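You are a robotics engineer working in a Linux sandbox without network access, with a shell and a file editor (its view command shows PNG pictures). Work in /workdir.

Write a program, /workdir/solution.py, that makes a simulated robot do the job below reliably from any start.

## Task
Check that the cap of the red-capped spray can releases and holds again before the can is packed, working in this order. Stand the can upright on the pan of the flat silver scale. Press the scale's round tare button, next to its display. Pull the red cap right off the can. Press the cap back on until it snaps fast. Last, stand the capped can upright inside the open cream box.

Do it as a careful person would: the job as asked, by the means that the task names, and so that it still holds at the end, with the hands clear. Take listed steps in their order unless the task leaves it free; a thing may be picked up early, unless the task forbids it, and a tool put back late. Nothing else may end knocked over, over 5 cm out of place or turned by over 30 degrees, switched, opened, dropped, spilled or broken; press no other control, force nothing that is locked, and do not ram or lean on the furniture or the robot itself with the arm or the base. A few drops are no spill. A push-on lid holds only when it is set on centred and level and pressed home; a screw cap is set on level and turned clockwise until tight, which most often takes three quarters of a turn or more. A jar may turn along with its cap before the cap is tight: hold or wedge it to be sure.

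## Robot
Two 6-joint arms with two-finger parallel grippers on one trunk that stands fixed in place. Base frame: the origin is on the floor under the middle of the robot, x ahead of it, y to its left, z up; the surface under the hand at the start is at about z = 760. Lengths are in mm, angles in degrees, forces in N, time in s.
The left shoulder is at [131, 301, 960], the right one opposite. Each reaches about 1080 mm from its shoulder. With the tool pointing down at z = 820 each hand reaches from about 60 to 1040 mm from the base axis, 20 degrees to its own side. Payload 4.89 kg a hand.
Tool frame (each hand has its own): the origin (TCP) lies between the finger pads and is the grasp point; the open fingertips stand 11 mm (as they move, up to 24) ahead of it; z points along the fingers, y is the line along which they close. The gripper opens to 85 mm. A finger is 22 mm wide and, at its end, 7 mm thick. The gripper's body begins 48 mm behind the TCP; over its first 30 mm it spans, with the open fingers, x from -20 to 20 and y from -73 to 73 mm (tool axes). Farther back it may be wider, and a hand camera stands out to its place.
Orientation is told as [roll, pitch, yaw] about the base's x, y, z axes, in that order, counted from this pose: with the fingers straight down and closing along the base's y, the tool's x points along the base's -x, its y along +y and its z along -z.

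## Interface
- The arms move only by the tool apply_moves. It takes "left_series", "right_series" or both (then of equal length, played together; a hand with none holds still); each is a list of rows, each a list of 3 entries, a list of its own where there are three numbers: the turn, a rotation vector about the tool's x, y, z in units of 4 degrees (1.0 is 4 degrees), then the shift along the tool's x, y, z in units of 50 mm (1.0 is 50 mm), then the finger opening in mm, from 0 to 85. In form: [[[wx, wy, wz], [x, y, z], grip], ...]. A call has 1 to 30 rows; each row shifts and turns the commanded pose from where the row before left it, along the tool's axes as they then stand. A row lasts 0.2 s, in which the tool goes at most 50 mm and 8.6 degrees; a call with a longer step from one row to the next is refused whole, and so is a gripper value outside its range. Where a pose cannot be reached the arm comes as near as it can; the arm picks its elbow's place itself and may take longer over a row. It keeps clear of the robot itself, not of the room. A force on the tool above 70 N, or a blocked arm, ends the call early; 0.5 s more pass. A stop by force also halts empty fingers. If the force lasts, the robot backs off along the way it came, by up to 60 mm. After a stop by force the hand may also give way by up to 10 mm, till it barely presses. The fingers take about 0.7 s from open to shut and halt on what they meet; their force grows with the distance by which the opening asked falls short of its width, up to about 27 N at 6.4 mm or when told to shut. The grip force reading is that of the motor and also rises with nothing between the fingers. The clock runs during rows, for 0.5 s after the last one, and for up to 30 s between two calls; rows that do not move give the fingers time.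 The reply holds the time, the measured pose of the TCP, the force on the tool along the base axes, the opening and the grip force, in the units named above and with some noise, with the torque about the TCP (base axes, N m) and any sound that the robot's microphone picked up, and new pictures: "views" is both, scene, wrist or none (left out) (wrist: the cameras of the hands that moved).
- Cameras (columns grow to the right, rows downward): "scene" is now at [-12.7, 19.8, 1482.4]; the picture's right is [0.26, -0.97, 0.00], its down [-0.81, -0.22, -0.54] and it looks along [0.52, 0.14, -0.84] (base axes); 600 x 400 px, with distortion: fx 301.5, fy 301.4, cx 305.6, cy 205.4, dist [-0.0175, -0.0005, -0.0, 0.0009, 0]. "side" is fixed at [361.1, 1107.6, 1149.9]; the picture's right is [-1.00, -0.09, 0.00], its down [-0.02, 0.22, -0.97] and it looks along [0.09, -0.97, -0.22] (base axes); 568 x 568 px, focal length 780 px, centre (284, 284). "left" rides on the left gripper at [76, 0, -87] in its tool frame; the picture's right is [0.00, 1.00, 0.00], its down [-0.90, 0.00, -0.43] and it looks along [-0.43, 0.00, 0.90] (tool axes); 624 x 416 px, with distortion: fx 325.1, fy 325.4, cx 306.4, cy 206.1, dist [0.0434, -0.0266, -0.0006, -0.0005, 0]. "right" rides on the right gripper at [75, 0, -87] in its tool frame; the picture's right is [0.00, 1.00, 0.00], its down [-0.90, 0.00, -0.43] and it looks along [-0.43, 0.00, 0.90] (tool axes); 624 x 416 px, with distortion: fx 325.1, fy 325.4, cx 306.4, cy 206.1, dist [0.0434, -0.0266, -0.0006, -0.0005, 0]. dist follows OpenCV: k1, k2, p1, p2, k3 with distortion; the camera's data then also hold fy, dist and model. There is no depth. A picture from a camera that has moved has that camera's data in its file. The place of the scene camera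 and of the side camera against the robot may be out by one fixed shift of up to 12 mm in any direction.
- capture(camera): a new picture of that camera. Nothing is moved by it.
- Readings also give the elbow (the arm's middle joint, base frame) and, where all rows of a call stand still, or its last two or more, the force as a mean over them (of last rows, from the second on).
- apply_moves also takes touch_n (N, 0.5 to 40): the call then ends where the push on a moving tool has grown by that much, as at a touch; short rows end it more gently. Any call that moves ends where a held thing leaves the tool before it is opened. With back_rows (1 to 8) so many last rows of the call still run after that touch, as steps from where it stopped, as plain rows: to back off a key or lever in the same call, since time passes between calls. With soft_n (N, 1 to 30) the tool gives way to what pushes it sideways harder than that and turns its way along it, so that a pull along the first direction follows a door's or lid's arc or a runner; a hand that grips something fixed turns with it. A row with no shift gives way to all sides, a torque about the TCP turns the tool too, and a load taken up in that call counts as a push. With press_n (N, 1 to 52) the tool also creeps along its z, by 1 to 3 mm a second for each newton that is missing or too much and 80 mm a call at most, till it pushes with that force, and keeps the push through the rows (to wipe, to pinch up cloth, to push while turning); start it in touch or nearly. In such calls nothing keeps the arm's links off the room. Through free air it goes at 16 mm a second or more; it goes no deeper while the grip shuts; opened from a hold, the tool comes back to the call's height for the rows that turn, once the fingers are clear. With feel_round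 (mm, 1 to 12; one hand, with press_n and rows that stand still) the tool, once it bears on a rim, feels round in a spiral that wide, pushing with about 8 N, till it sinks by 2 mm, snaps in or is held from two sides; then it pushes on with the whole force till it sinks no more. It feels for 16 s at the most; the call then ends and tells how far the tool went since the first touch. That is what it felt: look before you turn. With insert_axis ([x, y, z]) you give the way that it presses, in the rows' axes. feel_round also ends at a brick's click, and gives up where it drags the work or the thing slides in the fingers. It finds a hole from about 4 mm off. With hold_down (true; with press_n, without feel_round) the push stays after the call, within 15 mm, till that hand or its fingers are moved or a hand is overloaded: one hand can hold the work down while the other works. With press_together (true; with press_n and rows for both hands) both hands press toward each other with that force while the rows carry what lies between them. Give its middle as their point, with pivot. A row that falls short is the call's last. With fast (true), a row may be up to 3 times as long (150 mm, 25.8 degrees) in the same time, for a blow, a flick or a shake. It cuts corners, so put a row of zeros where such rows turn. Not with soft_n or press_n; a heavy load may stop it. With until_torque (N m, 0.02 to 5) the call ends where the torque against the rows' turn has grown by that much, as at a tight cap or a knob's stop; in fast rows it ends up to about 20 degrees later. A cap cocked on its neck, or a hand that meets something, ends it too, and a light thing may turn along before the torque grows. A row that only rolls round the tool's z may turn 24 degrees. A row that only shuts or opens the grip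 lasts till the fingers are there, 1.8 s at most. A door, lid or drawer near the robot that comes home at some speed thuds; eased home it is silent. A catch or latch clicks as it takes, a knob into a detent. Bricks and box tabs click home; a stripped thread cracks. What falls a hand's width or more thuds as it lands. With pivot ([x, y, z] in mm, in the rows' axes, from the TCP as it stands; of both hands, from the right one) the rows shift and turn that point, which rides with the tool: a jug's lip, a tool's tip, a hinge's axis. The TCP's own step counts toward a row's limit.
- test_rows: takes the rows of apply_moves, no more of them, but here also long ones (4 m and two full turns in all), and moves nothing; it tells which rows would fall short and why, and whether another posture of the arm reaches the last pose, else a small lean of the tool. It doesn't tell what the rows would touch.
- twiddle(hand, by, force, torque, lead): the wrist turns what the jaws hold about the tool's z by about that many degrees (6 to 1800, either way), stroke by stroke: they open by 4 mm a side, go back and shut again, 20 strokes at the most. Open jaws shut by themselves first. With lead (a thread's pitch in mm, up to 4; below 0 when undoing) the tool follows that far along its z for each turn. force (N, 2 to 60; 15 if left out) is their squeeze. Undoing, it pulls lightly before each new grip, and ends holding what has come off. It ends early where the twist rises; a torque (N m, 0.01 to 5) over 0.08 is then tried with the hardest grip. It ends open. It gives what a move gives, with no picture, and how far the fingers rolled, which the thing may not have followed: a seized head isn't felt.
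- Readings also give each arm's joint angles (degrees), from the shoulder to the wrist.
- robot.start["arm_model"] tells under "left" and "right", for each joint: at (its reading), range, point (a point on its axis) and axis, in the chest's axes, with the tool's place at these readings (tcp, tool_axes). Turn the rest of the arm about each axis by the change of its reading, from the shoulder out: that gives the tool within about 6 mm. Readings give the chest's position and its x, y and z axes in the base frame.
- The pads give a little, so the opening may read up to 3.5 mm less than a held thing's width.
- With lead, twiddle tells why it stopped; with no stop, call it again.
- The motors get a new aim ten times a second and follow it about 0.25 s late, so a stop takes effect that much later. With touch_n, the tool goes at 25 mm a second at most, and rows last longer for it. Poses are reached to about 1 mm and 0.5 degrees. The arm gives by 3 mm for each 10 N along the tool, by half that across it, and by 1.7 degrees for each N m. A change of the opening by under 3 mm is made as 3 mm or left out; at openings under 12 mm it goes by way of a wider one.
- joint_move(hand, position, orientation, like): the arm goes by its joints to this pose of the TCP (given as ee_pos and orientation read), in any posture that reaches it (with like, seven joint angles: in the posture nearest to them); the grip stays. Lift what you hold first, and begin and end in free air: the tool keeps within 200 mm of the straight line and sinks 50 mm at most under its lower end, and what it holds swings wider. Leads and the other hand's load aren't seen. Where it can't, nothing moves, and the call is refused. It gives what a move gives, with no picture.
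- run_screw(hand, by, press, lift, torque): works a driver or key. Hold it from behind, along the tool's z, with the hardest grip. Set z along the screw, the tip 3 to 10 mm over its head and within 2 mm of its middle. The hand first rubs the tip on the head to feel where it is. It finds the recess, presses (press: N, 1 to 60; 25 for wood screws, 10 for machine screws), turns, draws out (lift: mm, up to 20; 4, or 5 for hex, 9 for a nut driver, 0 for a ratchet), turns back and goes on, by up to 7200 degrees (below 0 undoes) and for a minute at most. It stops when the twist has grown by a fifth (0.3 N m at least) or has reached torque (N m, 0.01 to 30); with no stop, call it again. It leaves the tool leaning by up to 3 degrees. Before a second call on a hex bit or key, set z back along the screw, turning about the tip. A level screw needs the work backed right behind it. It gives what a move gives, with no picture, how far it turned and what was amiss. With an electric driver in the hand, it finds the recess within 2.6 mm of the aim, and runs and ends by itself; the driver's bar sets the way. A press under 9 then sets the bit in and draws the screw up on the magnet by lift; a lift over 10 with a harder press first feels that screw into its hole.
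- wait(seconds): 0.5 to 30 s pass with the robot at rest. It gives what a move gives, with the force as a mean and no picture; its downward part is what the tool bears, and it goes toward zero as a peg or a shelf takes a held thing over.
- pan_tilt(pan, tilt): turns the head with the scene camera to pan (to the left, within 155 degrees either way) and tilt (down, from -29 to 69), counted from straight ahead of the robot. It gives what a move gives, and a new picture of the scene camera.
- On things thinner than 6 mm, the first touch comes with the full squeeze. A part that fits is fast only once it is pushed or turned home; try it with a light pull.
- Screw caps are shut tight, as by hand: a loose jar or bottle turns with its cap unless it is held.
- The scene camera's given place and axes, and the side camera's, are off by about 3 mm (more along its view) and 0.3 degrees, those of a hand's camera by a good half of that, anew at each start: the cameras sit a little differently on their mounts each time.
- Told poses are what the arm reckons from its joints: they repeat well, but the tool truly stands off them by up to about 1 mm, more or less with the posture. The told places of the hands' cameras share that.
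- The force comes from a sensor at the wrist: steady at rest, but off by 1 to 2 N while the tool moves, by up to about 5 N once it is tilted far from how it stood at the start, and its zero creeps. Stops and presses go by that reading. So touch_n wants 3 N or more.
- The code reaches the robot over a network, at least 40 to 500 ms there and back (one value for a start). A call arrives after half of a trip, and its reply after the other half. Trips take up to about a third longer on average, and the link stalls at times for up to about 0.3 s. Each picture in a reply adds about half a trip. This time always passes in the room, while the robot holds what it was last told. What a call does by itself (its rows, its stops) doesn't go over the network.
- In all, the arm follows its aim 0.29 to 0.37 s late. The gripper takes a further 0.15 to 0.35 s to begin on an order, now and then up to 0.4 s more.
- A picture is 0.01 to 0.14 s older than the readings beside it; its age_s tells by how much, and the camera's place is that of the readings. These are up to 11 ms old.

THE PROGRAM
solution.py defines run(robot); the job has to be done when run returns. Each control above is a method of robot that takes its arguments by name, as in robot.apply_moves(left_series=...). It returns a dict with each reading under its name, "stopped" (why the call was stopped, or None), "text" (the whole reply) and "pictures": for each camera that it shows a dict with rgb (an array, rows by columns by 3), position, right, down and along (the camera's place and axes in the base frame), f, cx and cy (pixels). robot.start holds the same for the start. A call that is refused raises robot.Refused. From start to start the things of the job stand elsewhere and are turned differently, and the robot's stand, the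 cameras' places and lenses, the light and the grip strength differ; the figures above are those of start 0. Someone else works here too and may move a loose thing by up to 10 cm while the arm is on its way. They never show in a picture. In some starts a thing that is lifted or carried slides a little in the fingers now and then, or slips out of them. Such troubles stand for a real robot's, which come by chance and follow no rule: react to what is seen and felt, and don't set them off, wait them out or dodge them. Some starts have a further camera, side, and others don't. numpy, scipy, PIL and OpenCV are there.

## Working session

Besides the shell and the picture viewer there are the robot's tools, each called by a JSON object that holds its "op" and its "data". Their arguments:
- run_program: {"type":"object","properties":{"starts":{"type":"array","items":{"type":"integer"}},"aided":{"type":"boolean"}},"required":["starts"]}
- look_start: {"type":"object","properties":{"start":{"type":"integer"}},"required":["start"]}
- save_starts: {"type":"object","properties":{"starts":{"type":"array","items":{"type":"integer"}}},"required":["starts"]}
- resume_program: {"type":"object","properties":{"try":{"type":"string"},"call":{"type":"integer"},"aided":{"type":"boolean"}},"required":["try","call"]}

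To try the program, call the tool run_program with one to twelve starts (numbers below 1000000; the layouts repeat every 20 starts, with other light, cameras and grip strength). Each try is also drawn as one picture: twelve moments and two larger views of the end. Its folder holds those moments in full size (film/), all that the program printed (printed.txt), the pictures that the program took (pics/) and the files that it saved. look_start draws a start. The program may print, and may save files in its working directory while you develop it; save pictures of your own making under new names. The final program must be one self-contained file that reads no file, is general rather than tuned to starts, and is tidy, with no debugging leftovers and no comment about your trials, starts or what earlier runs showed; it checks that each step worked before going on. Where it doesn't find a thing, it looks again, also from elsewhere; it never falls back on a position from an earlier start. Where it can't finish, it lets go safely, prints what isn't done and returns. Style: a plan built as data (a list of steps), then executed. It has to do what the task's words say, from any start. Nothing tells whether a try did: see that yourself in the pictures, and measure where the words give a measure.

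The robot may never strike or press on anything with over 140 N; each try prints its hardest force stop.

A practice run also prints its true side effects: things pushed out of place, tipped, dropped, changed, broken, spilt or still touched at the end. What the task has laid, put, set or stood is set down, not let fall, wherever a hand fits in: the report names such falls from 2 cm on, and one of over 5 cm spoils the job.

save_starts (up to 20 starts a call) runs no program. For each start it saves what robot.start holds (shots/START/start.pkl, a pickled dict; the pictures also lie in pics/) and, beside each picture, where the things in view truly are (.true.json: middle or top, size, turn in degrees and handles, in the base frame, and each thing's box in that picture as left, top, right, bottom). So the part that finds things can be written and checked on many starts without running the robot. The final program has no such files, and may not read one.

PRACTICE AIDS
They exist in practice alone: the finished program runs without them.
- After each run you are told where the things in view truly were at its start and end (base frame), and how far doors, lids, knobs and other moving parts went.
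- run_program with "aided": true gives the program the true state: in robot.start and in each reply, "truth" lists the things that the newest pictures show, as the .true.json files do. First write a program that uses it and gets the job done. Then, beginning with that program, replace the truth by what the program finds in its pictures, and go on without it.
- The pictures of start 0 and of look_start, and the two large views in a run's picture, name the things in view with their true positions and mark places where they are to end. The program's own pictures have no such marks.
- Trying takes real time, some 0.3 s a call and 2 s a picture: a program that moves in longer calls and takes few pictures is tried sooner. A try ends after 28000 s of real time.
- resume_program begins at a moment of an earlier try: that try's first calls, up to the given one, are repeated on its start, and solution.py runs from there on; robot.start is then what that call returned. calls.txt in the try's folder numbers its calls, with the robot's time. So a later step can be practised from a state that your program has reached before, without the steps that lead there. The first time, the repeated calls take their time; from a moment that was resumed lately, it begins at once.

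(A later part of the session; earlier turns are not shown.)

```bash
cd /workdir && wc -l src/*.py && cat src/00_head.py src/10_view.py src/20_flat.py src/25_panel.py
```

```text
   82 src/00_head.py
   41 src/10_view.py
  123 src/20_flat.py
   37 src/25_panel.py
  205 src/30_can.py
  252 src/40_hand.py
  443 src/50_job.py
 1183 total
"""Weigh, tare, uncap, recap and pack a spray can with a two-armed robot.

The left hand stands the can on the scale, presses the tare button and holds the can's body.
The right hand pulls the cap off, presses it home again and stands the can in the box.
Lengths are in mm, angles in degrees and forces in N; places are in the robot's base frame.
"""
from collections import namedtuple
from contextlib import suppress
from functools import partial
from itertools import cycle

import cv2
import numpy as np
from scipy.optimize import least_squares
from scipy.spatial.transform import Rotation

# The things of the job.
TABLE_Z = 760.0
CAN_RADIUS, CAN_HEIGHT, CAP_HEIGHT = 33.0, 176.0, 46.0
PAN_Z, BOX_FLOOR_Z, RIM_Z = TABLE_Z + 18, TABLE_Z + 3, TABLE_Z + 177
Outline = namedtuple("Outline", "length width corner z")
SCALE = Outline(219.0, 169.0, 19.0, PAN_Z)
BOX = Outline(276.0, 197.0, 37.0, RIM_Z - 2)
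BOX_FLOOR = (217.0, 142.0)
PAN_AT, DISPLAY_AT, BUTTON_AT = (18.0, 0.0), (-85.5, 0.0), (-85.5, -55.0)
BUTTON_RADIUS, BUTTON_Z = 9.0, PAN_Z + 3

UP = np.array([0.0, 0.0, 1.0])


# ---------------------------------------------------------------- geometry

def turn(axes, degrees):
    return Rotation.from_euler(axes, degrees, degrees=True).as_matrix()


def heading(degrees):
    return np.array([np.cos(np.radians(degrees)), np.sin(np.radians(degrees)), 0.0])


def bearing(vector):
    return float(np.degrees(np.arctan2(vector[1], vector[0])))


def wrap(degrees, period=360.0):
    return (degrees + period / 2) % period - period / 2


def at(point, z):
    return np.array([point[0], point[1], z], float)


def flat_distance(a, b):
    return float(np.hypot(a[0] - b[0], a[1] - b[1]))


class Flat(namedtuple("Flat", "x y yaw shape score")):
    """A level rounded rectangle: the scale's plate or the box's rim."""

    @property
    def middle(self):
        return np.array([self.x, self.y, self.shape.z])

    def point(self, local):
        local = np.asarray(local, float)
        return (self.middle + local[..., :1] * heading(self.yaw)
                + local[..., 1:2] * heading(self.yaw + 90))

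    def local(self, point):
        offset = np.asarray(point, float)[..., :2] - (self.x, self.y)
        return offset @ turn("z", self.yaw)[:2, :2]

    def gap(self, point):
        """Level distance of points from the outline, below zero inside it."""
        core = np.array(self.shape[:2]) / 2 - self.shape.corner
        beyond = np.abs(self.local(point)) - core
        return (np.linalg.norm(np.maximum(beyond, 0), axis=-1)
                + np.minimum(beyond.max(axis=-1), 0) - self.shape.corner)


# ---------------------------------------------------------------- seeing

class View:
    """A picture together with the geometry of the camera that took it."""

    def __init__(self, picture):
        self.rgb = np.ascontiguousarray(picture["rgb"], dtype=np.uint8)
        self.origin = np.array(picture["position"], float)
        self.axes = np.array([picture[k] for k in ("right", "down", "along")], float)
        self.focal = np.array([picture["f"], picture.get("fy", picture["f"])], float)
        self.centre = np.array([picture["cx"], picture["cy"]], float)
        self.dist = np.array(picture.get("dist", np.zeros(5)), float)
        self.size = np.array(self.rgb.shape[1::-1])

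    def project(self, points):
        """Pixels of base-frame points; what lies behind the camera lands far outside."""
        local = (np.asarray(points, float) - self.origin) @ self.axes.T
        depth = np.maximum(local[..., 2], 1.0)
        x, y = local[..., 0] / depth, local[..., 1] / depth
        k1, k2, p1, p2, k3 = self.dist
        r2 = np.minimum(x * x + y * y, 2.5)
        gain = 1 + r2 * (k1 + r2 * (k2 + r2 * k3))
        x, y = np.clip(x, -8, 8), np.clip(y, -8, 8)
        u = x * gain + 2 * p1 * x * y + p2 * (r2 + 2 * x * x)
        v = y * gain + 2 * p2 * x * y + p1 * (r2 + 2 * y * y)
        return np.stack([u, v], -1) * self.focal + self.centre - 0.5

    def at_height(self, pixel, z):
        """The point at height z that is seen at this pixel."""
        plain = (np.asarray(pixel, float) + 0.5 - self.centre) / self.focal
        x, y = cv2.undistortPoints(plain.reshape(1, 1, 2), np.eye(3), self.dist).ravel()
        ray = np.array([x, y, 1.0]) @ self.axes
        return self.origin + ray * (z - self.origin[2]) / min(ray[2], -1e-3)

    def sees(self, points, margin=2):
        pixels = self.project(points)
        return np.all((pixels >= margin) & (pixels <= self.size - 1 - margin), axis=-1)

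    def sample(self, image, points):
        """Values of an image of this view at a two-dimensional array of points."""
        pixels = self.project(points).astype(np.float32)
        return cv2.remap(image, pixels[..., 0], pixels[..., 1], cv2.INTER_LINEAR,
                         borderMode=cv2.BORDER_REPLICATE)


def outline_points(shape, spacing=9.0):
    """Points round a rounded rectangle, in its own frame, and their inward normals."""
    half = np.array(shape[:2]) / 2 - shape.corner
    points, normals = [], []
    for side in range(4):
        out, along = heading(90 * side)[:2], heading(90 * side + 90)[:2]
        depth, reach = half[side % 2], half[1 - side % 2]
        for s in np.linspace(-reach, reach, int(2 * reach / spacing) + 1):
            points.append(out * (depth + shape.corner) + along * s)
            normals.append(-out)
        for angle in (22.5, 45.0, 67.5):
            radial = heading(90 * side + angle)[:2]
            points.append(out * depth + along * reach + radial * shape.corner)
            normals.append(-radial)
    return np.array(points), np.array(normals)


def brightness(view):
    """Logarithmic brightness with the worktop's specks taken out."""
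    grey = cv2.GaussianBlur(view.rgb[..., :2].mean(axis=2).astype(np.float32), (0, 0), 0.6)
    grey = cv2.morphologyEx(grey, cv2.MORPH_OPEN, np.ones((3, 3), np.uint8))
    return np.log(grey + 25)


def outline_candidates(view, bright, shape, near, reach, count, cell=3.0):
    """The best places and turns of a light outline on a darker ground, seen from straight above."""
    pad = int(np.hypot(shape.length, shape.width) / 2 / cell) + 2
    span = np.arange(-int(reach / cell) - pad, int(reach / cell) + pad + 1) * cell
    grid = np.stack(np.broadcast_arrays(near[0] + span[None], near[1] + span[:, None], shape.z), -1)
    plan = cv2.GaussianBlur(view.sample(bright, grid), (0, 0), 1.3)
    slope = np.stack(np.gradient(plan)[::-1])
    size = np.hypot(*slope) + 1e-6
    slope *= np.tanh(size / 0.08) / size * view.sees(grid, 4)
    points, normals = outline_points(shape)
    inner = len(span) - 2 * pad
    best, best_yaw = np.full((inner, inner), -1.0), np.zeros((inner, inner))
    for yaw in range(0, 180, 3):
        spin = turn("z", yaw)[:2, :2].T
        total = np.zeros((inner, inner), np.float32)
        for (i, j), normal in zip(np.rint(points @ spin / cell).astype(int) + pad,
                                  (normals @ spin).astype(np.float32)):
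            window = slope[:, j:j + inner, i:i + inner]
            total += normal[0] * window[0] + normal[1] * window[1]
        best_yaw[total > best] = yaw
        best = np.maximum(best, total)
    found = []
    for _ in range(count):
        j, i = np.unravel_index(best.argmax(), best.shape)
        found.append(Flat(*grid[j + pad, i + pad, :2], best_yaw[j, i], shape, 0.0))
        best[max(j - 6, 0):j + 7, max(i - 6, 0):i + 7] = -2
    return found


def fit_outline(view, bright, flat):
    """Settle an outline on the picture's edges; its score is the share of it that lies on one."""
    points, normals = outline_points(flat.shape, 5.0)
    pixel = np.linalg.norm(flat.middle - view.origin) / view.focal[0]
    for reach in (10.0, 5.0, 3.0):
        steps = np.arange(-reach - pixel, reach + pixel + 0.01, 0.25)
        across = points[:, None] + steps[:, None] * normals[:, None]
        rise = (view.sample(bright, flat.point(across + 1.2 * pixel * normals[:, None]))
                - view.sample(bright, flat.point(across - 1.2 * pixel * normals[:, None])))
        peak = rise.argmax(axis=1)
        edge = ((rise.max(axis=1) > 0.1) & (peak > 0) & (peak < len(steps) - 1)
                & view.sees(flat.point(points), 5))
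        if edge.sum() < 20:
            return flat._replace(score=0.0)
        seen = flat.point(across[np.arange(len(points)), peak])[edge]
        fit = least_squares(lambda p: Flat(*p, flat.shape, 0).gap(seen), flat[:3],
                            loss="cauchy", f_scale=pixel)
        flat = Flat(*fit.x, flat.shape, np.sum(np.abs(fit.fun) < 1.5 + pixel) / len(points))
    return flat


def patch(view, image, flat, centre, half, cell=0.5):
    """An upright cut-out of the scale's plate; rows run along its x, columns along its y."""
    x, y = (np.arange(-h, h + 0.01, cell) + c for h, c in zip(half, centre))
    return view.sample(image, flat.point(np.stack(np.meshgrid(x, y, indexing="ij"), -1)))


def panel_contrast(view, scale):
    """How much the places of the display and the button stand out from the plain plate."""
    colour = np.log(view.rgb.astype(np.float32) + 25)

    def mean(x, y, half):
        return patch(view, colour, scale, (x, y), half, 1.0).reshape(-1, 3).mean(axis=0)

    if not view.sees(scale.point([DISPLAY_AT, BUTTON_AT])).all():
        return 0.0
    green = (mean(*DISPLAY_AT, (9, 27)) - mean(DISPLAY_AT[0] + 21, 0, (4, 27))) @ (-0.5, 1, -0.5)
    dark = (mean(BUTTON_AT[0] + 19, BUTTON_AT[1], (4, 6)) - mean(*BUTTON_AT, (6, 6))).mean()
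    return float(np.clip(green / 0.08, 0, 1) + np.clip(dark / 0.5, 0, 1))


def find_scale(view, near, reach, least=0.55):
    """The scale, with its x pointing away from the display, or None."""
    bright = brightness(view)
    found = []
    for guess in outline_candidates(view, bright, SCALE, near, reach, 4):
        flat = fit_outline(view, bright, guess)
        for scale in (flat, flat._replace(yaw=flat.yaw - 180)):
            panel = panel_contrast(view, scale)
            if scale.score >= least and panel > 0.5:
                found.append((scale.score + 0.3 * panel, scale))
    return max(found, key=lambda f: f[0])[1] if found else None


def find_box(view, near, reach, least=0.5):
    """The box's rim, or None."""
    bright = brightness(view)
    found = []
    for guess in outline_candidates(view, bright, BOX, near, reach, 4):
        box = fit_outline(view, bright, guess)
        points, normals = outline_points(BOX)
        rim = box.point(points + 5 * normals)
        rim = rim[view.sees(rim)]
        if box.score >= least and len(rim):
            red, green, blue = np.median(view.sample(view.rgb, rim[None])[0], axis=0)
            if green > 70 and blue < 1.25 * red:
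                found.append(box)
    return max(found, key=lambda b: b.score) if found else None


def find_button(view, scale):
    """The middle of the tare button: a dark disc on the plate near where it is due. Or None."""
    cell, half = 0.5, 26.0
    grey = np.log(view.rgb.mean(axis=2).astype(np.float32) + 25)
    top = scale._replace(shape=SCALE._replace(z=BUTTON_Z - 1))
    cut = cv2.GaussianBlur(patch(view, grey, top, BUTTON_AT, (half, half), cell), (0, 0), 1.0)
    pad = int((BUTTON_RADIUS + 3) / cell)
    inner = len(cut) - 2 * pad

    def ring(radius):
        shifts = np.rint([heading(a)[:2] * radius / cell for a in range(0, 360, 15)]).astype(int) + pad
        return np.array([cut[i:i + inner, j:j + inner] for i, j in shifts])

    step = ring(BUTTON_RADIUS + 1.5) - ring(BUTTON_RADIUS - 1.5)
    score = np.tanh(step / 0.3).mean(axis=0) + 0.1 * step.mean(axis=0)
    index = np.unravel_index(score.argmax(), score.shape)
    if np.mean(step[:, index[0], index[1]] > 0.05) < 0.6:
        return None
    return at(top.point(BUTTON_AT + (np.array(index) + pad) * cell - half), BUTTON_Z)


def shows_zero(view, scale, button):
    """Whether the display holds the short '0 g' rather than a weight; None if it can't be read."""
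    middle = scale.local(button) - BUTTON_AT + DISPLAY_AT
    if not view.sees(scale.point(middle + np.array([(0, -28), (0, 28)]))).all():
        return None
    cut = patch(view, view.rgb[..., 1].astype(np.float32), scale, middle, (8, 27))
    cut = cv2.GaussianBlur(cut, (0, 0), 0.8)
    ink = np.percentile(cv2.morphologyEx(cut, cv2.MORPH_BLACKHAT, np.ones((11, 11))), 90, axis=0)
    offset = np.abs(np.linspace(-27, 27, len(ink)))
    centre = np.percentile(ink[offset < 15], 70)
    if centre < 10:
        return None
    ends = ink[(offset > 19) & (offset < 25)].reshape(2, -1).mean(axis=1)
    return bool(ends.max() < 0.3 * centre)
```

```bash
cd /workdir && cat src/30_can.py
```

```text
class Can(namedtuple("Can", "cap axis")):
    """A pose of the can or of its cap alone: the cap's middle and the way from foot to top."""

    def along(self, height):
        """The point on the axis at this height over the can's foot."""
        return self.cap + (height - CAP_MIDDLE) * self.axis

    @property
    def foot(self):
        return self.along(0.0)

    @property
    def tilt(self):
        return float(np.degrees(np.arccos(np.clip(self.axis[2], -1, 1))))


CAP_RIM, CAP_MIDDLE, CAP_TOP = CAN_HEIGHT - CAP_HEIGHT, CAN_HEIGHT - CAP_HEIGHT / 2, CAN_HEIGHT - 2.5
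CAP_RADII = (32.2, 31.5)
# Bands round the can's body: heights over the foot, what is seen there, and its weight.
BODY_BANDS = ((3.0, 12.0, "red", 0.3), (12.0, 54.0, "painted", 0.1), (54.0, 126.0, "white", 0.2))


class Colours:
    """What a picture tells about where the can's red and white bands are."""

    def __init__(self, view, last_row=np.inf):
        self.view, self.last_row = view, last_row
        rgb = cv2.GaussianBlur(view.rgb.astype(np.float32), (0, 0), 0.7)
        r, g, b = np.moveaxis(rgb, 2, 0)
        excess = r - np.maximum(g, b) - np.maximum(g - b, 0)
        block = np.ones((5, 5), np.uint8)
        sure = (excess > 18) & (excess > 0.14 * (r + 30))
        share = excess / np.maximum(cv2.dilate(excess, block), 18)
        self.red = np.clip(2.5 * share - 0.7, 0, 1) * cv2.dilate(sure.astype(np.uint8), block)
        strong = ((excess > 25) & (excess > 0.3 * (r + 30))).astype(np.uint8)
        strong = cv2.morphologyEx(strong, cv2.MORPH_OPEN, np.ones((3, 3)))
        self.hulls = [cv2.convexHull(outline) for outline in
                      cv2.findContours(strong, cv2.RETR_EXTERNAL, cv2.CHAIN_APPROX_SIMPLE)[0]]
        # Glare and fingers hide parts of the cap: what a red patch encloses counts as undecided.
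        doubt = np.zeros_like(self.red)
        for hull in self.hulls:
            cv2.fillConvexPoly(doubt, hull, 0.55)
        self.red = np.maximum(self.red, cv2.erode(doubt, block))
        grey = cv2.medianBlur(view.rgb[..., 1].copy(), 5).astype(np.float32)
        ground = np.percentile(grey, 35)
        light = np.clip((grey - 1.15 * ground) / (0.6 * ground + 10), 0, 1)
        weights = {"red": self.red, "painted": np.maximum(light, self.red), "white": light - self.red}
        self.sums = {name: np.cumsum(np.pad(w, 1), axis=1, dtype=np.float32)
                     for name, w in weights.items()}

    def blobs(self, least=25):
        """The middles of the red patches, the largest first."""
        moments = sorted(map(cv2.moments, self.hulls), key=lambda m: -m["m00"])
        return [np.array([m["m10"], m["m01"]]) / m["m00"] for m in moments if m["m00"] >= least]

    def enclosed(self, name, loops):
        """The summed weight and the area in the picture inside each closed loop of points."""
        pixels = np.minimum(self.view.project(loops), (np.inf, self.last_row))
        after = np.roll(pixels, -1, axis=1)
        middle, rise = (pixels + after) / 2, (after - pixels)[..., 1]
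        sums = cv2.remap(self.sums[name], (middle[..., 0] + 0.5).astype(np.float32),
                         (middle[..., 1] + 1).astype(np.float32), cv2.INTER_LINEAR,
                         borderMode=cv2.BORDER_REPLICATE)
        area = (middle[..., 0] * rise).sum(axis=1)
        return (sums * rise).sum(axis=1) * np.sign(area), np.abs(area)

    def agreement(self, caps, axes, whole, fine=32):
        """For each pose: the red pixels and all pixels within the cap, and the body's match (0 to 1)."""
        sight = self.view.origin - caps
        height = (sight * axes).sum(axis=1)
        side = sight - height[:, None] * axes + 1e-6
        distance = np.linalg.norm(side, axis=1)
        front = side / distance[:, None]
        beside = np.cross(axes, front)

        def surface(angles, heights, radii):
            ring = (np.cos(angles)[..., None] * front[:, None]
                    + np.sin(angles)[..., None] * beside[:, None])
            return (caps[:, None] + radii[:, None] * ring
                    + (heights - CAP_MIDDLE)[:, None] * axes[:, None])

        rim = np.linspace(-1, 1, fine, endpoint=False)
        edge = np.linspace(0, 1, fine // 2, endpoint=False)
        sweep = np.r_[rim, np.ones_like(edge), -rim, -np.ones_like(edge)]
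        rise = np.r_[np.zeros_like(rim), edge, np.ones_like(rim), 1 - edge]

        def band(name, heights, radii):
            level = np.polyval(np.polyfit(heights, radii, 1), height + CAP_MIDDLE)
            limit = np.arccos(np.clip(level / distance, -1, 1))[:, None]
            return self.enclosed(name, surface(limit * sweep, np.interp(rise, (0, 1), heights),
                                               np.interp(rise, (0, 1), radii)))

        def end(level, radius):
            ones = np.ones(2 * fine)
            circle = np.linspace(0, 2 * np.pi, 2 * fine, endpoint=False) + np.zeros((len(caps), 1))
            return np.array(self.enclosed("red", surface(circle, level * ones, radius * ones)))

        cap = np.array(band("red", (CAP_RIM, CAP_TOP), CAP_RADII))
        cap += (height + CAP_MIDDLE > CAP_TOP) * end(CAP_TOP, CAP_RADII[1])
        body = np.zeros(len(caps))
        if whole:
            for low, high, name, weight in BODY_BANDS:
                total, area = band(name, (low, high), (CAN_RADIUS, CAN_RADIUS))
                body += weight / 0.6 * total / (area + cap[1] * (high - low) / 2500 + 1e-6)
        else:
            cap += (height + CAP_MIDDLE < CAP_RIM) * end(CAP_RIM, CAP_RADII[0])
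        return cap[0], cap[1], body

    def cap_area(self, point):
        """About how many pixels the cap covers at this place."""
        offset = point - self.view.origin
        distance = np.linalg.norm(offset)
        slant = max(offset @ self.view.axes[2] / distance, 0.4)
        return 4200.0 * (self.view.focal[0] / distance) ** 2 / slant ** 3

    def quality(self, can, whole=True):
        """How fully and exactly the cap's outline holds a red patch, and the body's match."""
        caps = np.array([can.cap, can.cap + 0.15 * (self.view.origin - can.cap)])
        red, area, body = self.agreement(caps, np.array([can.axis, can.axis]), whole)
        spill = (red[1] - red[0]) / max(area[1] - area[0], 1.0)
        return float(red[0] / max(area[0], 1.0) - spill), float(body[0])


def sphere(count):
    k = np.arange(count) + 0.5
    z = 1 - 2 * k / count
    angle = k * np.pi * (3 - np.sqrt(5))
    return np.stack([np.sqrt(1 - z * z) * np.cos(angle), np.sqrt(1 - z * z) * np.sin(angle), z], 1)


def match(looks, caps, axes, whole, anchor, fine=32):
    """The mean agreement of poses with several pictures; the anchor sets the cap's size in each."""
    total = 0.0
    for look in looks:
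        red, area, body = look.agreement(caps, axes, whole, fine)
        total += (2 * red - area) / look.cap_area(anchor) + 0.5 * body
    return total / len(looks)


def refine_can(looks, can, whole=True, shifts=np.eye(3), tilts=None, spread=8.0):
    """Improve a pose by a shrinking random search over the given ways to shift and to tilt."""
    rng = np.random.default_rng(0)
    tilts = np.linalg.svd(can.axis[None])[2][1:] if tilts is None else np.reshape(tilts, (-1, 3))
    count = len(shifts) + len(tilts)
    mean, root = np.zeros(count), np.eye(count) * spread

    def poses(p):
        axes = can.axis + 0.012 * p[:, len(shifts):] @ tilts
        return can.cap + p[:, :len(shifts)] @ shifts, axes / np.linalg.norm(axes, axis=1, keepdims=True)

    for _ in range(6 + 2 * count):
        tries = mean + rng.standard_normal((30 * count, count)) @ root
        best = tries[np.argsort(-match(looks, *poses(tries), whole, can.cap))[:5 * count]]
        root = np.linalg.qr(np.r_[(best - mean) / np.sqrt(len(best)) * 0.9, root * 0.35], mode="r")
        mean = best.mean(axis=0)
    caps, axes = poses(mean[None])
    return Can(caps[0], axes[0])


def shift_can(looks, can):
    """Improve the place of a resting can without lifting or tilting it."""
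    return refine_can(looks, can, shifts=np.eye(3)[:2], tilts=(), spread=4.0)


def depth_below_cap(axes, whole=True):
    """How far the lowest point of the can, or of its cap alone, lies under the cap's middle."""
    ends = np.array([0.0 if whole else CAP_RIM, CAN_HEIGHT]) - CAP_MIDDLE
    return (CAN_RADIUS * np.sqrt(np.maximum(1 - axes[..., 2] ** 2, 0))
            - (axes[..., 2:] * ends).min(axis=-1))


def in_work_area(point, margin=0.0):
    return 170 - margin < point[0] < 800 + margin and abs(point[1]) < 650 + margin


def find_can(looks, whole=True, near=None, reach=np.inf):
    """The best pose of a can that rests on something, from the first picture's red patches."""
    view = looks[0].view
    axes = np.r_[[UP], [heading(a) for a in range(0, 360, 8)], sphere(400)]
    axes = axes[axes[:, 2] > (-0.3 if whole else -1)]
    heights = depth_below_cap(axes, whole)
    usual = 0.05 * ((axes[:, 2] == 1) | (axes[:, 2] == 0))
    guesses = []
    for pixel in looks[0].blobs()[:4]:
        low = view.at_height(pixel, TABLE_Z)
        rising = view.at_height(pixel, TABLE_Z + 1) - low
        middle = low + 90 * rising
        if not in_work_area(middle, 150) or (near is not None and flat_distance(middle, near) > reach):
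            continue
        for support in (TABLE_Z, PAN_Z):
            caps = low + (support - TABLE_Z + heights)[:, None] * rising
            scores = match(looks, caps, axes, whole, middle, 12) + usual
            for group in (axes[:, 2] == 1, axes[:, 2] == 0, usual == 0):
                k = np.where(group, scores, -np.inf).argmax()
                guesses.append((scores[k], Can(caps[k], axes[k])))
    if not guesses:
        return None
    guesses.sort(key=lambda guess: -guess[0])
    fits = [refine_can(looks, guess, whole) for _, guess in guesses[:5]]
    scores = match(looks, np.array([f.cap for f in fits]), np.array([f.axis for f in fits]),
                   whole, fits[0].cap)
    scores += [0.03 * (f.tilt < 6 or abs(f.tilt - 90) < 8) for f in fits]
    return fits[scores.argmax()]
```

```bash
cd /workdir && cat src/40_hand.py; cat spy.py; cat build.sh
```

```text
# ---------------------------------------------------------------- moving

OPEN, SHUT = 85.0, 0.0
ROW_TIME, MOST_ROWS = 0.2, 30
WRIST_RANGE = 172.0
TRAVEL_Z, LOOK_Z = TABLE_Z + 270, TABLE_Z + 320
CAMERA_BEHIND, CAMERA_ABOVE, CAMERA_SLANT = 76.0, 87.0, 0.48
FINGERS_DOWN = np.diag([-1.0, 1.0, -1.0])


class Trouble(Exception):
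    """Something has not gone as planned."""


def tool_axes(yaw, lean):
    """Fingers down and tipped by lean toward the heading yaw; the camera looks that way too."""
    return turn("z", yaw) @ turn("y", -lean) @ FINGERS_DOWN


def yaw_and_lean(axes):
    yaw = bearing(axes[:, 1]) - 90
    return yaw, float(np.degrees(np.arctan2(axes[:, 2] @ heading(yaw), -axes[2, 2])))


class Link:
    """The robot, its latest readings and what it has heard lately."""

    def __init__(self, robot):
        self.robot = robot
        self.reading = dict(robot.start)
        self.sounds = ""

    def call(self, control, **arguments):
        try:
            reply = getattr(self.robot, control)(**arguments)
        except self.robot.Refused as refusal:
            raise Trouble(f"{control} was refused: {refusal}") from None
        self.reading.update(reply)
        self.sounds += " ".join(line for line in reply["text"].splitlines() if line.startswith("heard"))
        return reply

    def wait(self, seconds):
        self.call("wait", seconds=seconds)

    def listen(self):
        self.sounds = ""

    def heard(self, sound):
        return sound in self.sounds


class Hand:
    """One arm. Its fingers always close along a level line, so a pose is a place, a yaw and a lean."""

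    def __init__(self, link, name):
        self.link, self.name = link, name
        self.side = 1 if name == "left" else -1
        joints = np.array(link.reading["arm_model"][name]["point"]) + link.reading["chest position"]
        self.base = joints[0]
        self.wrist_offset = flat_distance(joints[0], joints[1])
        self.opening = OPEN
        self.load = self.taken = self.first_sight = self.idle_force = None
        self.stay()

    def read(self, key):
        return np.array(self.link.reading[f"{self.name}_{key}"], float)

    @property
    def place(self):
        return self.read("ee_pos")

    @property
    def axes(self):
        return turn("xyz", self.read("orientation")) @ FINGERS_DOWN

    @property
    def force(self):
        return self.read("ft_force")

    @property
    def holding(self):
        """Whether the fingers are shut on something as wide as the can."""
        return self.opening == SHUT and abs(self.read("finger_gap") - 2 * CAN_RADIUS + 1) < 4.5

    @property
    def held(self):
        """The pose of what the hand holds."""
        return Can(self.place + self.axes @ self.load.cap, self.axes @ self.load.axis)

    @property
    def weight(self):
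        """How much harder the hand is pulled down than before it took hold."""
        return float(self.idle_force[2] - self.force[2])

    def in_fingers(self, can):
        """A pose in the tool's frame, centred between the fingers."""
        cap, axis = (np.array([can.cap - self.place, can.axis]) @ self.axes) * (1, 0, 1)
        return Can(cap, axis / np.linalg.norm(axis))

    def take(self, can):
        """Shut the fingers on the can or on its cap, and note how it looks there."""
        self.idle_force = self.force
        self.set_fingers(SHUT)
        if not self.holding:
            self.set_fingers(OPEN)
            raise Trouble(f"the {self.name} hand closed on nothing")
        self.load = self.taken = self.in_fingers(can)
        self.first_sight = self.sight_of_cap(self.picture())

    def sight_of_cap(self, view):
        """Where the picture shows the held cap's middle, in the tool's frame; None if it doesn't."""
        look = Colours(view, last_row=view.project(self.place)[1])
        seen = refine_can([look], self.held, whole=False, tilts=(), spread=6.0)
        return self.in_fingers(seen).cap if look.quality(seen, whole=False)[0] > 0.6 else None

    def check_load(self):
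        """Look whether the load has slid in the fingers; give the picture."""
        view = self.picture()
        if not self.holding:
            raise Trouble(f"the {self.name} hand lost what it held")
        sight = self.sight_of_cap(view)
        if sight is not None:
            slid = sight - (self.taken.cap if self.first_sight is None else self.first_sight)
            self.load = Can(self.taken.cap + slid * (np.linalg.norm(slid) > 3), self.taken.axis)
        return view

    def stay(self):
        """Take the measured pose as the one that is wanted and was last ordered."""
        self.aim, self.ordered = self.place, (self.place, self.axes)
        self.yaw, self.lean = yaw_and_lean(self.axes)

    def reach(self, place):
        return flat_distance(place, self.base)

    def outward(self, place):
        return bearing(place - self.base)

    def strain(self, place):
        """How far a place lies outside the ring in which the arm works with ease."""
        return max(300 - self.reach(place), self.reach(place) - 820, 260 - np.hypot(*place[:2]), 0.0)

    def reachable_yaw(self, yaw, place):
        """The nearest yaw within the wrist's range, counted on from the way the arm points."""
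        offset = np.arcsin(self.wrist_offset / max(self.reach(place), self.wrist_offset))
        middle = self.outward(place) + self.side * np.degrees(offset)
        return middle + np.clip(wrap(yaw - middle), -WRIST_RANGE, WRIST_RANGE)

    def move(self, place=None, yaw=None, lean=None, opening=None, speed=220.0, spin=36.0,
             touch=None, bearing_on=False):
        """Go straight to a pose at this speed (mm/s) and spin (degrees/s).

        With touch, stop where the force has grown by that much, and tell whether it did.
        A hand that bears on something moves on from its last order, not from where it is.
        """
        if not bearing_on:
            self.ordered = self.place, self.axes
        self.aim = self.aim if place is None else np.array(place, float)
        self.yaw = self.reachable_yaw(self.yaw if yaw is None else yaw, self.aim)
        self.lean = self.lean if lean is None else lean
        loaded = self.holding and opening is None
        self.opening = self.opening if opening is None else opening
        rows = self.rows(speed, spin, eased=loaded and not touch)
        rows += [[[0.0] * 3, [0.0] * 3, self.opening]] * (2 if bearing_on else 0)
        options, stop = {"touch_n": touch} if touch else {}, None
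        try:
            while rows and not stop:
                options[f"{self.name}_series"], rows = rows[:MOST_ROWS], rows[MOST_ROWS:]
                stop = self.link.call("apply_moves", **options)["stopped"]
            if loaded and not (self.holding and "left the tool" not in (stop or "")):
                raise Trouble(f"the {self.name} hand lost what it held")
            if stop and not touch:
                raise Trouble(f"the {self.name} arm was stopped")
            if not stop and not bearing_on and np.linalg.norm(self.place - self.aim) > 10:
                raise Trouble(f"the {self.name} hand fell short of its aim")
        except Trouble:
            self.stay()
            raise
        if stop:
            self.stay()
        return bool(stop)

    def rows(self, speed, spin, eased):
        """The rows that lead from the pose last ordered to the aim."""
        start = self.ordered[0]
        yaw, lean = yaw_and_lean(self.ordered[1])
        nearest = self.reachable_yaw(yaw, start)
        yaw = nearest + wrap(yaw - nearest)
        seconds = max(np.linalg.norm(self.aim - start) / speed,
                      np.hypot(self.yaw - yaw, self.lean - lean) / spin, ROW_TIME)
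        shares = np.linspace(0, 1, int(np.ceil(seconds / ROW_TIME * (1.5 if eased else 1))) + 1)[1:]
        if eased:
            shares -= np.sin(2 * np.pi * shares) / (4 * np.pi)
        rows = []
        for share in shares:
            point = start + share * (self.aim - start)
            axes = tool_axes(yaw + share * (self.yaw - yaw), lean + share * (self.lean - lean))
            last_point, last_axes = self.ordered
            twist = Rotation.from_matrix(last_axes.T @ axes).as_rotvec(degrees=True)
            rows.append([(twist / 4).tolist(), ((point - last_point) @ last_axes / 50).tolist(),
                         self.opening])
            self.ordered = point, axes
        return rows

    def shift(self, by, **options):
        return self.move(self.aim + by, **options)

    def rest(self, rows=1, **options):
        still = [[[0.0] * 3, [0.0] * 3, self.opening]] * rows
        return self.link.call("apply_moves", **{f"{self.name}_series": still}, **options)

    def set_fingers(self, opening):
        self.opening = opening
        self.rest()

    def picture(self):
        """A picture from the hand at rest; the readings that come with it are steady too."""
        return View(self.rest(2, views="wrist")["pictures"][self.name])

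    def withdraw(self):
        """Take the empty hand out of the things and up into free air."""
        if self.aim[2] < TRAVEL_Z - 5:
            if abs(self.lean) > 40:
                self.shift(-130 * tool_axes(self.yaw, self.lean)[:, 2], speed=120.0)
            self.move(at(self.aim, max(TRAVEL_Z, self.aim[2])), speed=160.0)

    def travel(self, place, yaw, lean=0.0, opening=OPEN):
        """Bring the empty hand to a pose by way of the free air."""
        self.withdraw()
        self.move(at(place, max(place[2], TRAVEL_Z)), yaw, lean, opening)
        if place[2] < TRAVEL_Z:
            self.move(place, speed=160.0)

    def look_from(self, target, yaw, z=LOOK_Z, beside=0.0):
        """Where the hand has to be to have a target in the middle of its picture."""
        back = CAMERA_SLANT * (z + CAMERA_ABOVE - target[2]) - CAMERA_BEHIND
        return at(target, z) - back * heading(yaw) + beside * heading(yaw + 90)

    def look_yaw(self, target):
        """The yaw nearest to straight out with which the hand can look at a target."""
        def effort(swing):
            yaw = self.outward(target) + swing
            return abs(swing) / 10 + sum(self.strain(self.look_from(target, yaw, beside=beside))
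                                         for beside in (-60, 60))
        return self.outward(target) + min(range(-150, 151, 15), key=effort)

    def park(self):
        """Put the hand out of the other's way, unless it holds something."""
        place = at(self.base + (370, self.side * 130, 0), TABLE_Z + 390)
        if not self.holding and np.linalg.norm(self.aim - place) > 5:
            self.travel(place, 0.0)


# ================================================================ development logging
import json, sys, traceback
_F = None
def _log(*a):
    _F.write(" ".join(str(x) for x in a) + "\n"); _F.flush()
def _r(x, n=1):
    if x is None or isinstance(x, (bool, str)): return x
    if isinstance(x, Can): return f"Can{np.round(x.cap,1).tolist()} ax{np.round(x.axis,2).tolist()}"
    if isinstance(x, Flat): return f"Flat({x.x:.1f},{x.y:.1f},{x.yaw:.1f} s{x.score:.2f})"
    return np.round(np.array(x, float), n).tolist()
def _where():
    names = [f.name for f in traceback.extract_stack() if f.name in Job.__dict__ or f.name in Hand.__dict__]
    return ">".join(n for n in names if n not in ("move", "shift"))
class Spy:
    def __init__(self, robot):
        self._r = robot; self.start = dict(robot.start); self.start.setdefault("arm_model", {h: {"point": [[60, 420 * k, 0], [60, 282 * k, 0]]} for h, k in (("left", 1), ("right", -1))}); self.Refused = robot.Refused; self.n = 0; self.T = {}; self.h = "left"
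    def __getattr__(self, name):
        def call(**kw):
            self.n += 1
            try: r = getattr(self._r, name)(**kw)
            except Exception as e:
                _log(self.n, name, "REFUSED", e); raise
            h = "left" if "left_series" in kw or kw.get("camera") == "left" else "right" if "right_series" in kw or kw.get("camera") == "right" else getattr(self, "h", "left")
            self.h = h
            t = r.get("truth") or []
            if isinstance(t, dict): t = t["things"]
            for x in t: self.T[x["name"] + ("/top" if "top" in x else "")] = x
            c, l, b = (self.T.get(k, {}) for k in ("penetrating oil can", "lid", "A-marked box"))
            tr = f"|| can {c.get('centre')} {c.get('tilt')} lid {l.get('centre')} {l.get('tilt')} box {b.get('centre',[0])[:2]} {b.get('yaw')}" if self.T else ""
            heard = [x for x in r["text"].split("\n") if x.startswith("heard")]
            _log(self.n, name[:4], kw.get("camera", h)[0], _where(), "t%.0f" % r.get("clock", -1), r.get(h + "_ee_pos"), r.get(h + "_orientation"), "F", r.get(h + "_ft_force"), "g", r.get(h + "_finger_gap"), r.get(h + "_grasp_force"), (r["stopped"] or "")[:260], *heard, tr)
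            return r
        return call
def _wrap(name):
    f = globals()[name]
    def g(*a, **k):
        out = f(*a, **k)
        if name == "refine_can" and any(x.name == "find_can" for x in traceback.extract_stack()): return out
        q = ""
        if isinstance(out, Can):
            whole = k.get("whole", a[2] if name == "refine_can" and len(a) > 2 else a[1] if name == "find_can" and len(a) > 1 else True)
            q = [_r(l.quality(out, whole), 2) for l in a[0]]
        _log("     =", name, "xy" if "shifts" in k else "", _r(out), q)
        return out
    globals()[name] = g
for _n in ("find_can", "refine_can", "find_scale", "find_box", "find_button", "shows_zero"): _wrap(_n)
_run = run
_print = print
def print(*a):
    _log("!!", *a); _print(*a)
def run(robot):
    global _F
    _F = open("log.txt", "w")
    try: _run(Spy(robot))
    except Exception:
        _log(traceback.format_exc()); raise
#!/bin/bash
cd /workdir; cat src/*.py > solution.py; [ "$1" = final ] || cat spy.py >> solution.py
[ -n "$2" ] && cat "$2" >> solution.py
python3 -c "import ast;ast.parse(open('solution.py').read())" && wc -l solution.py
```

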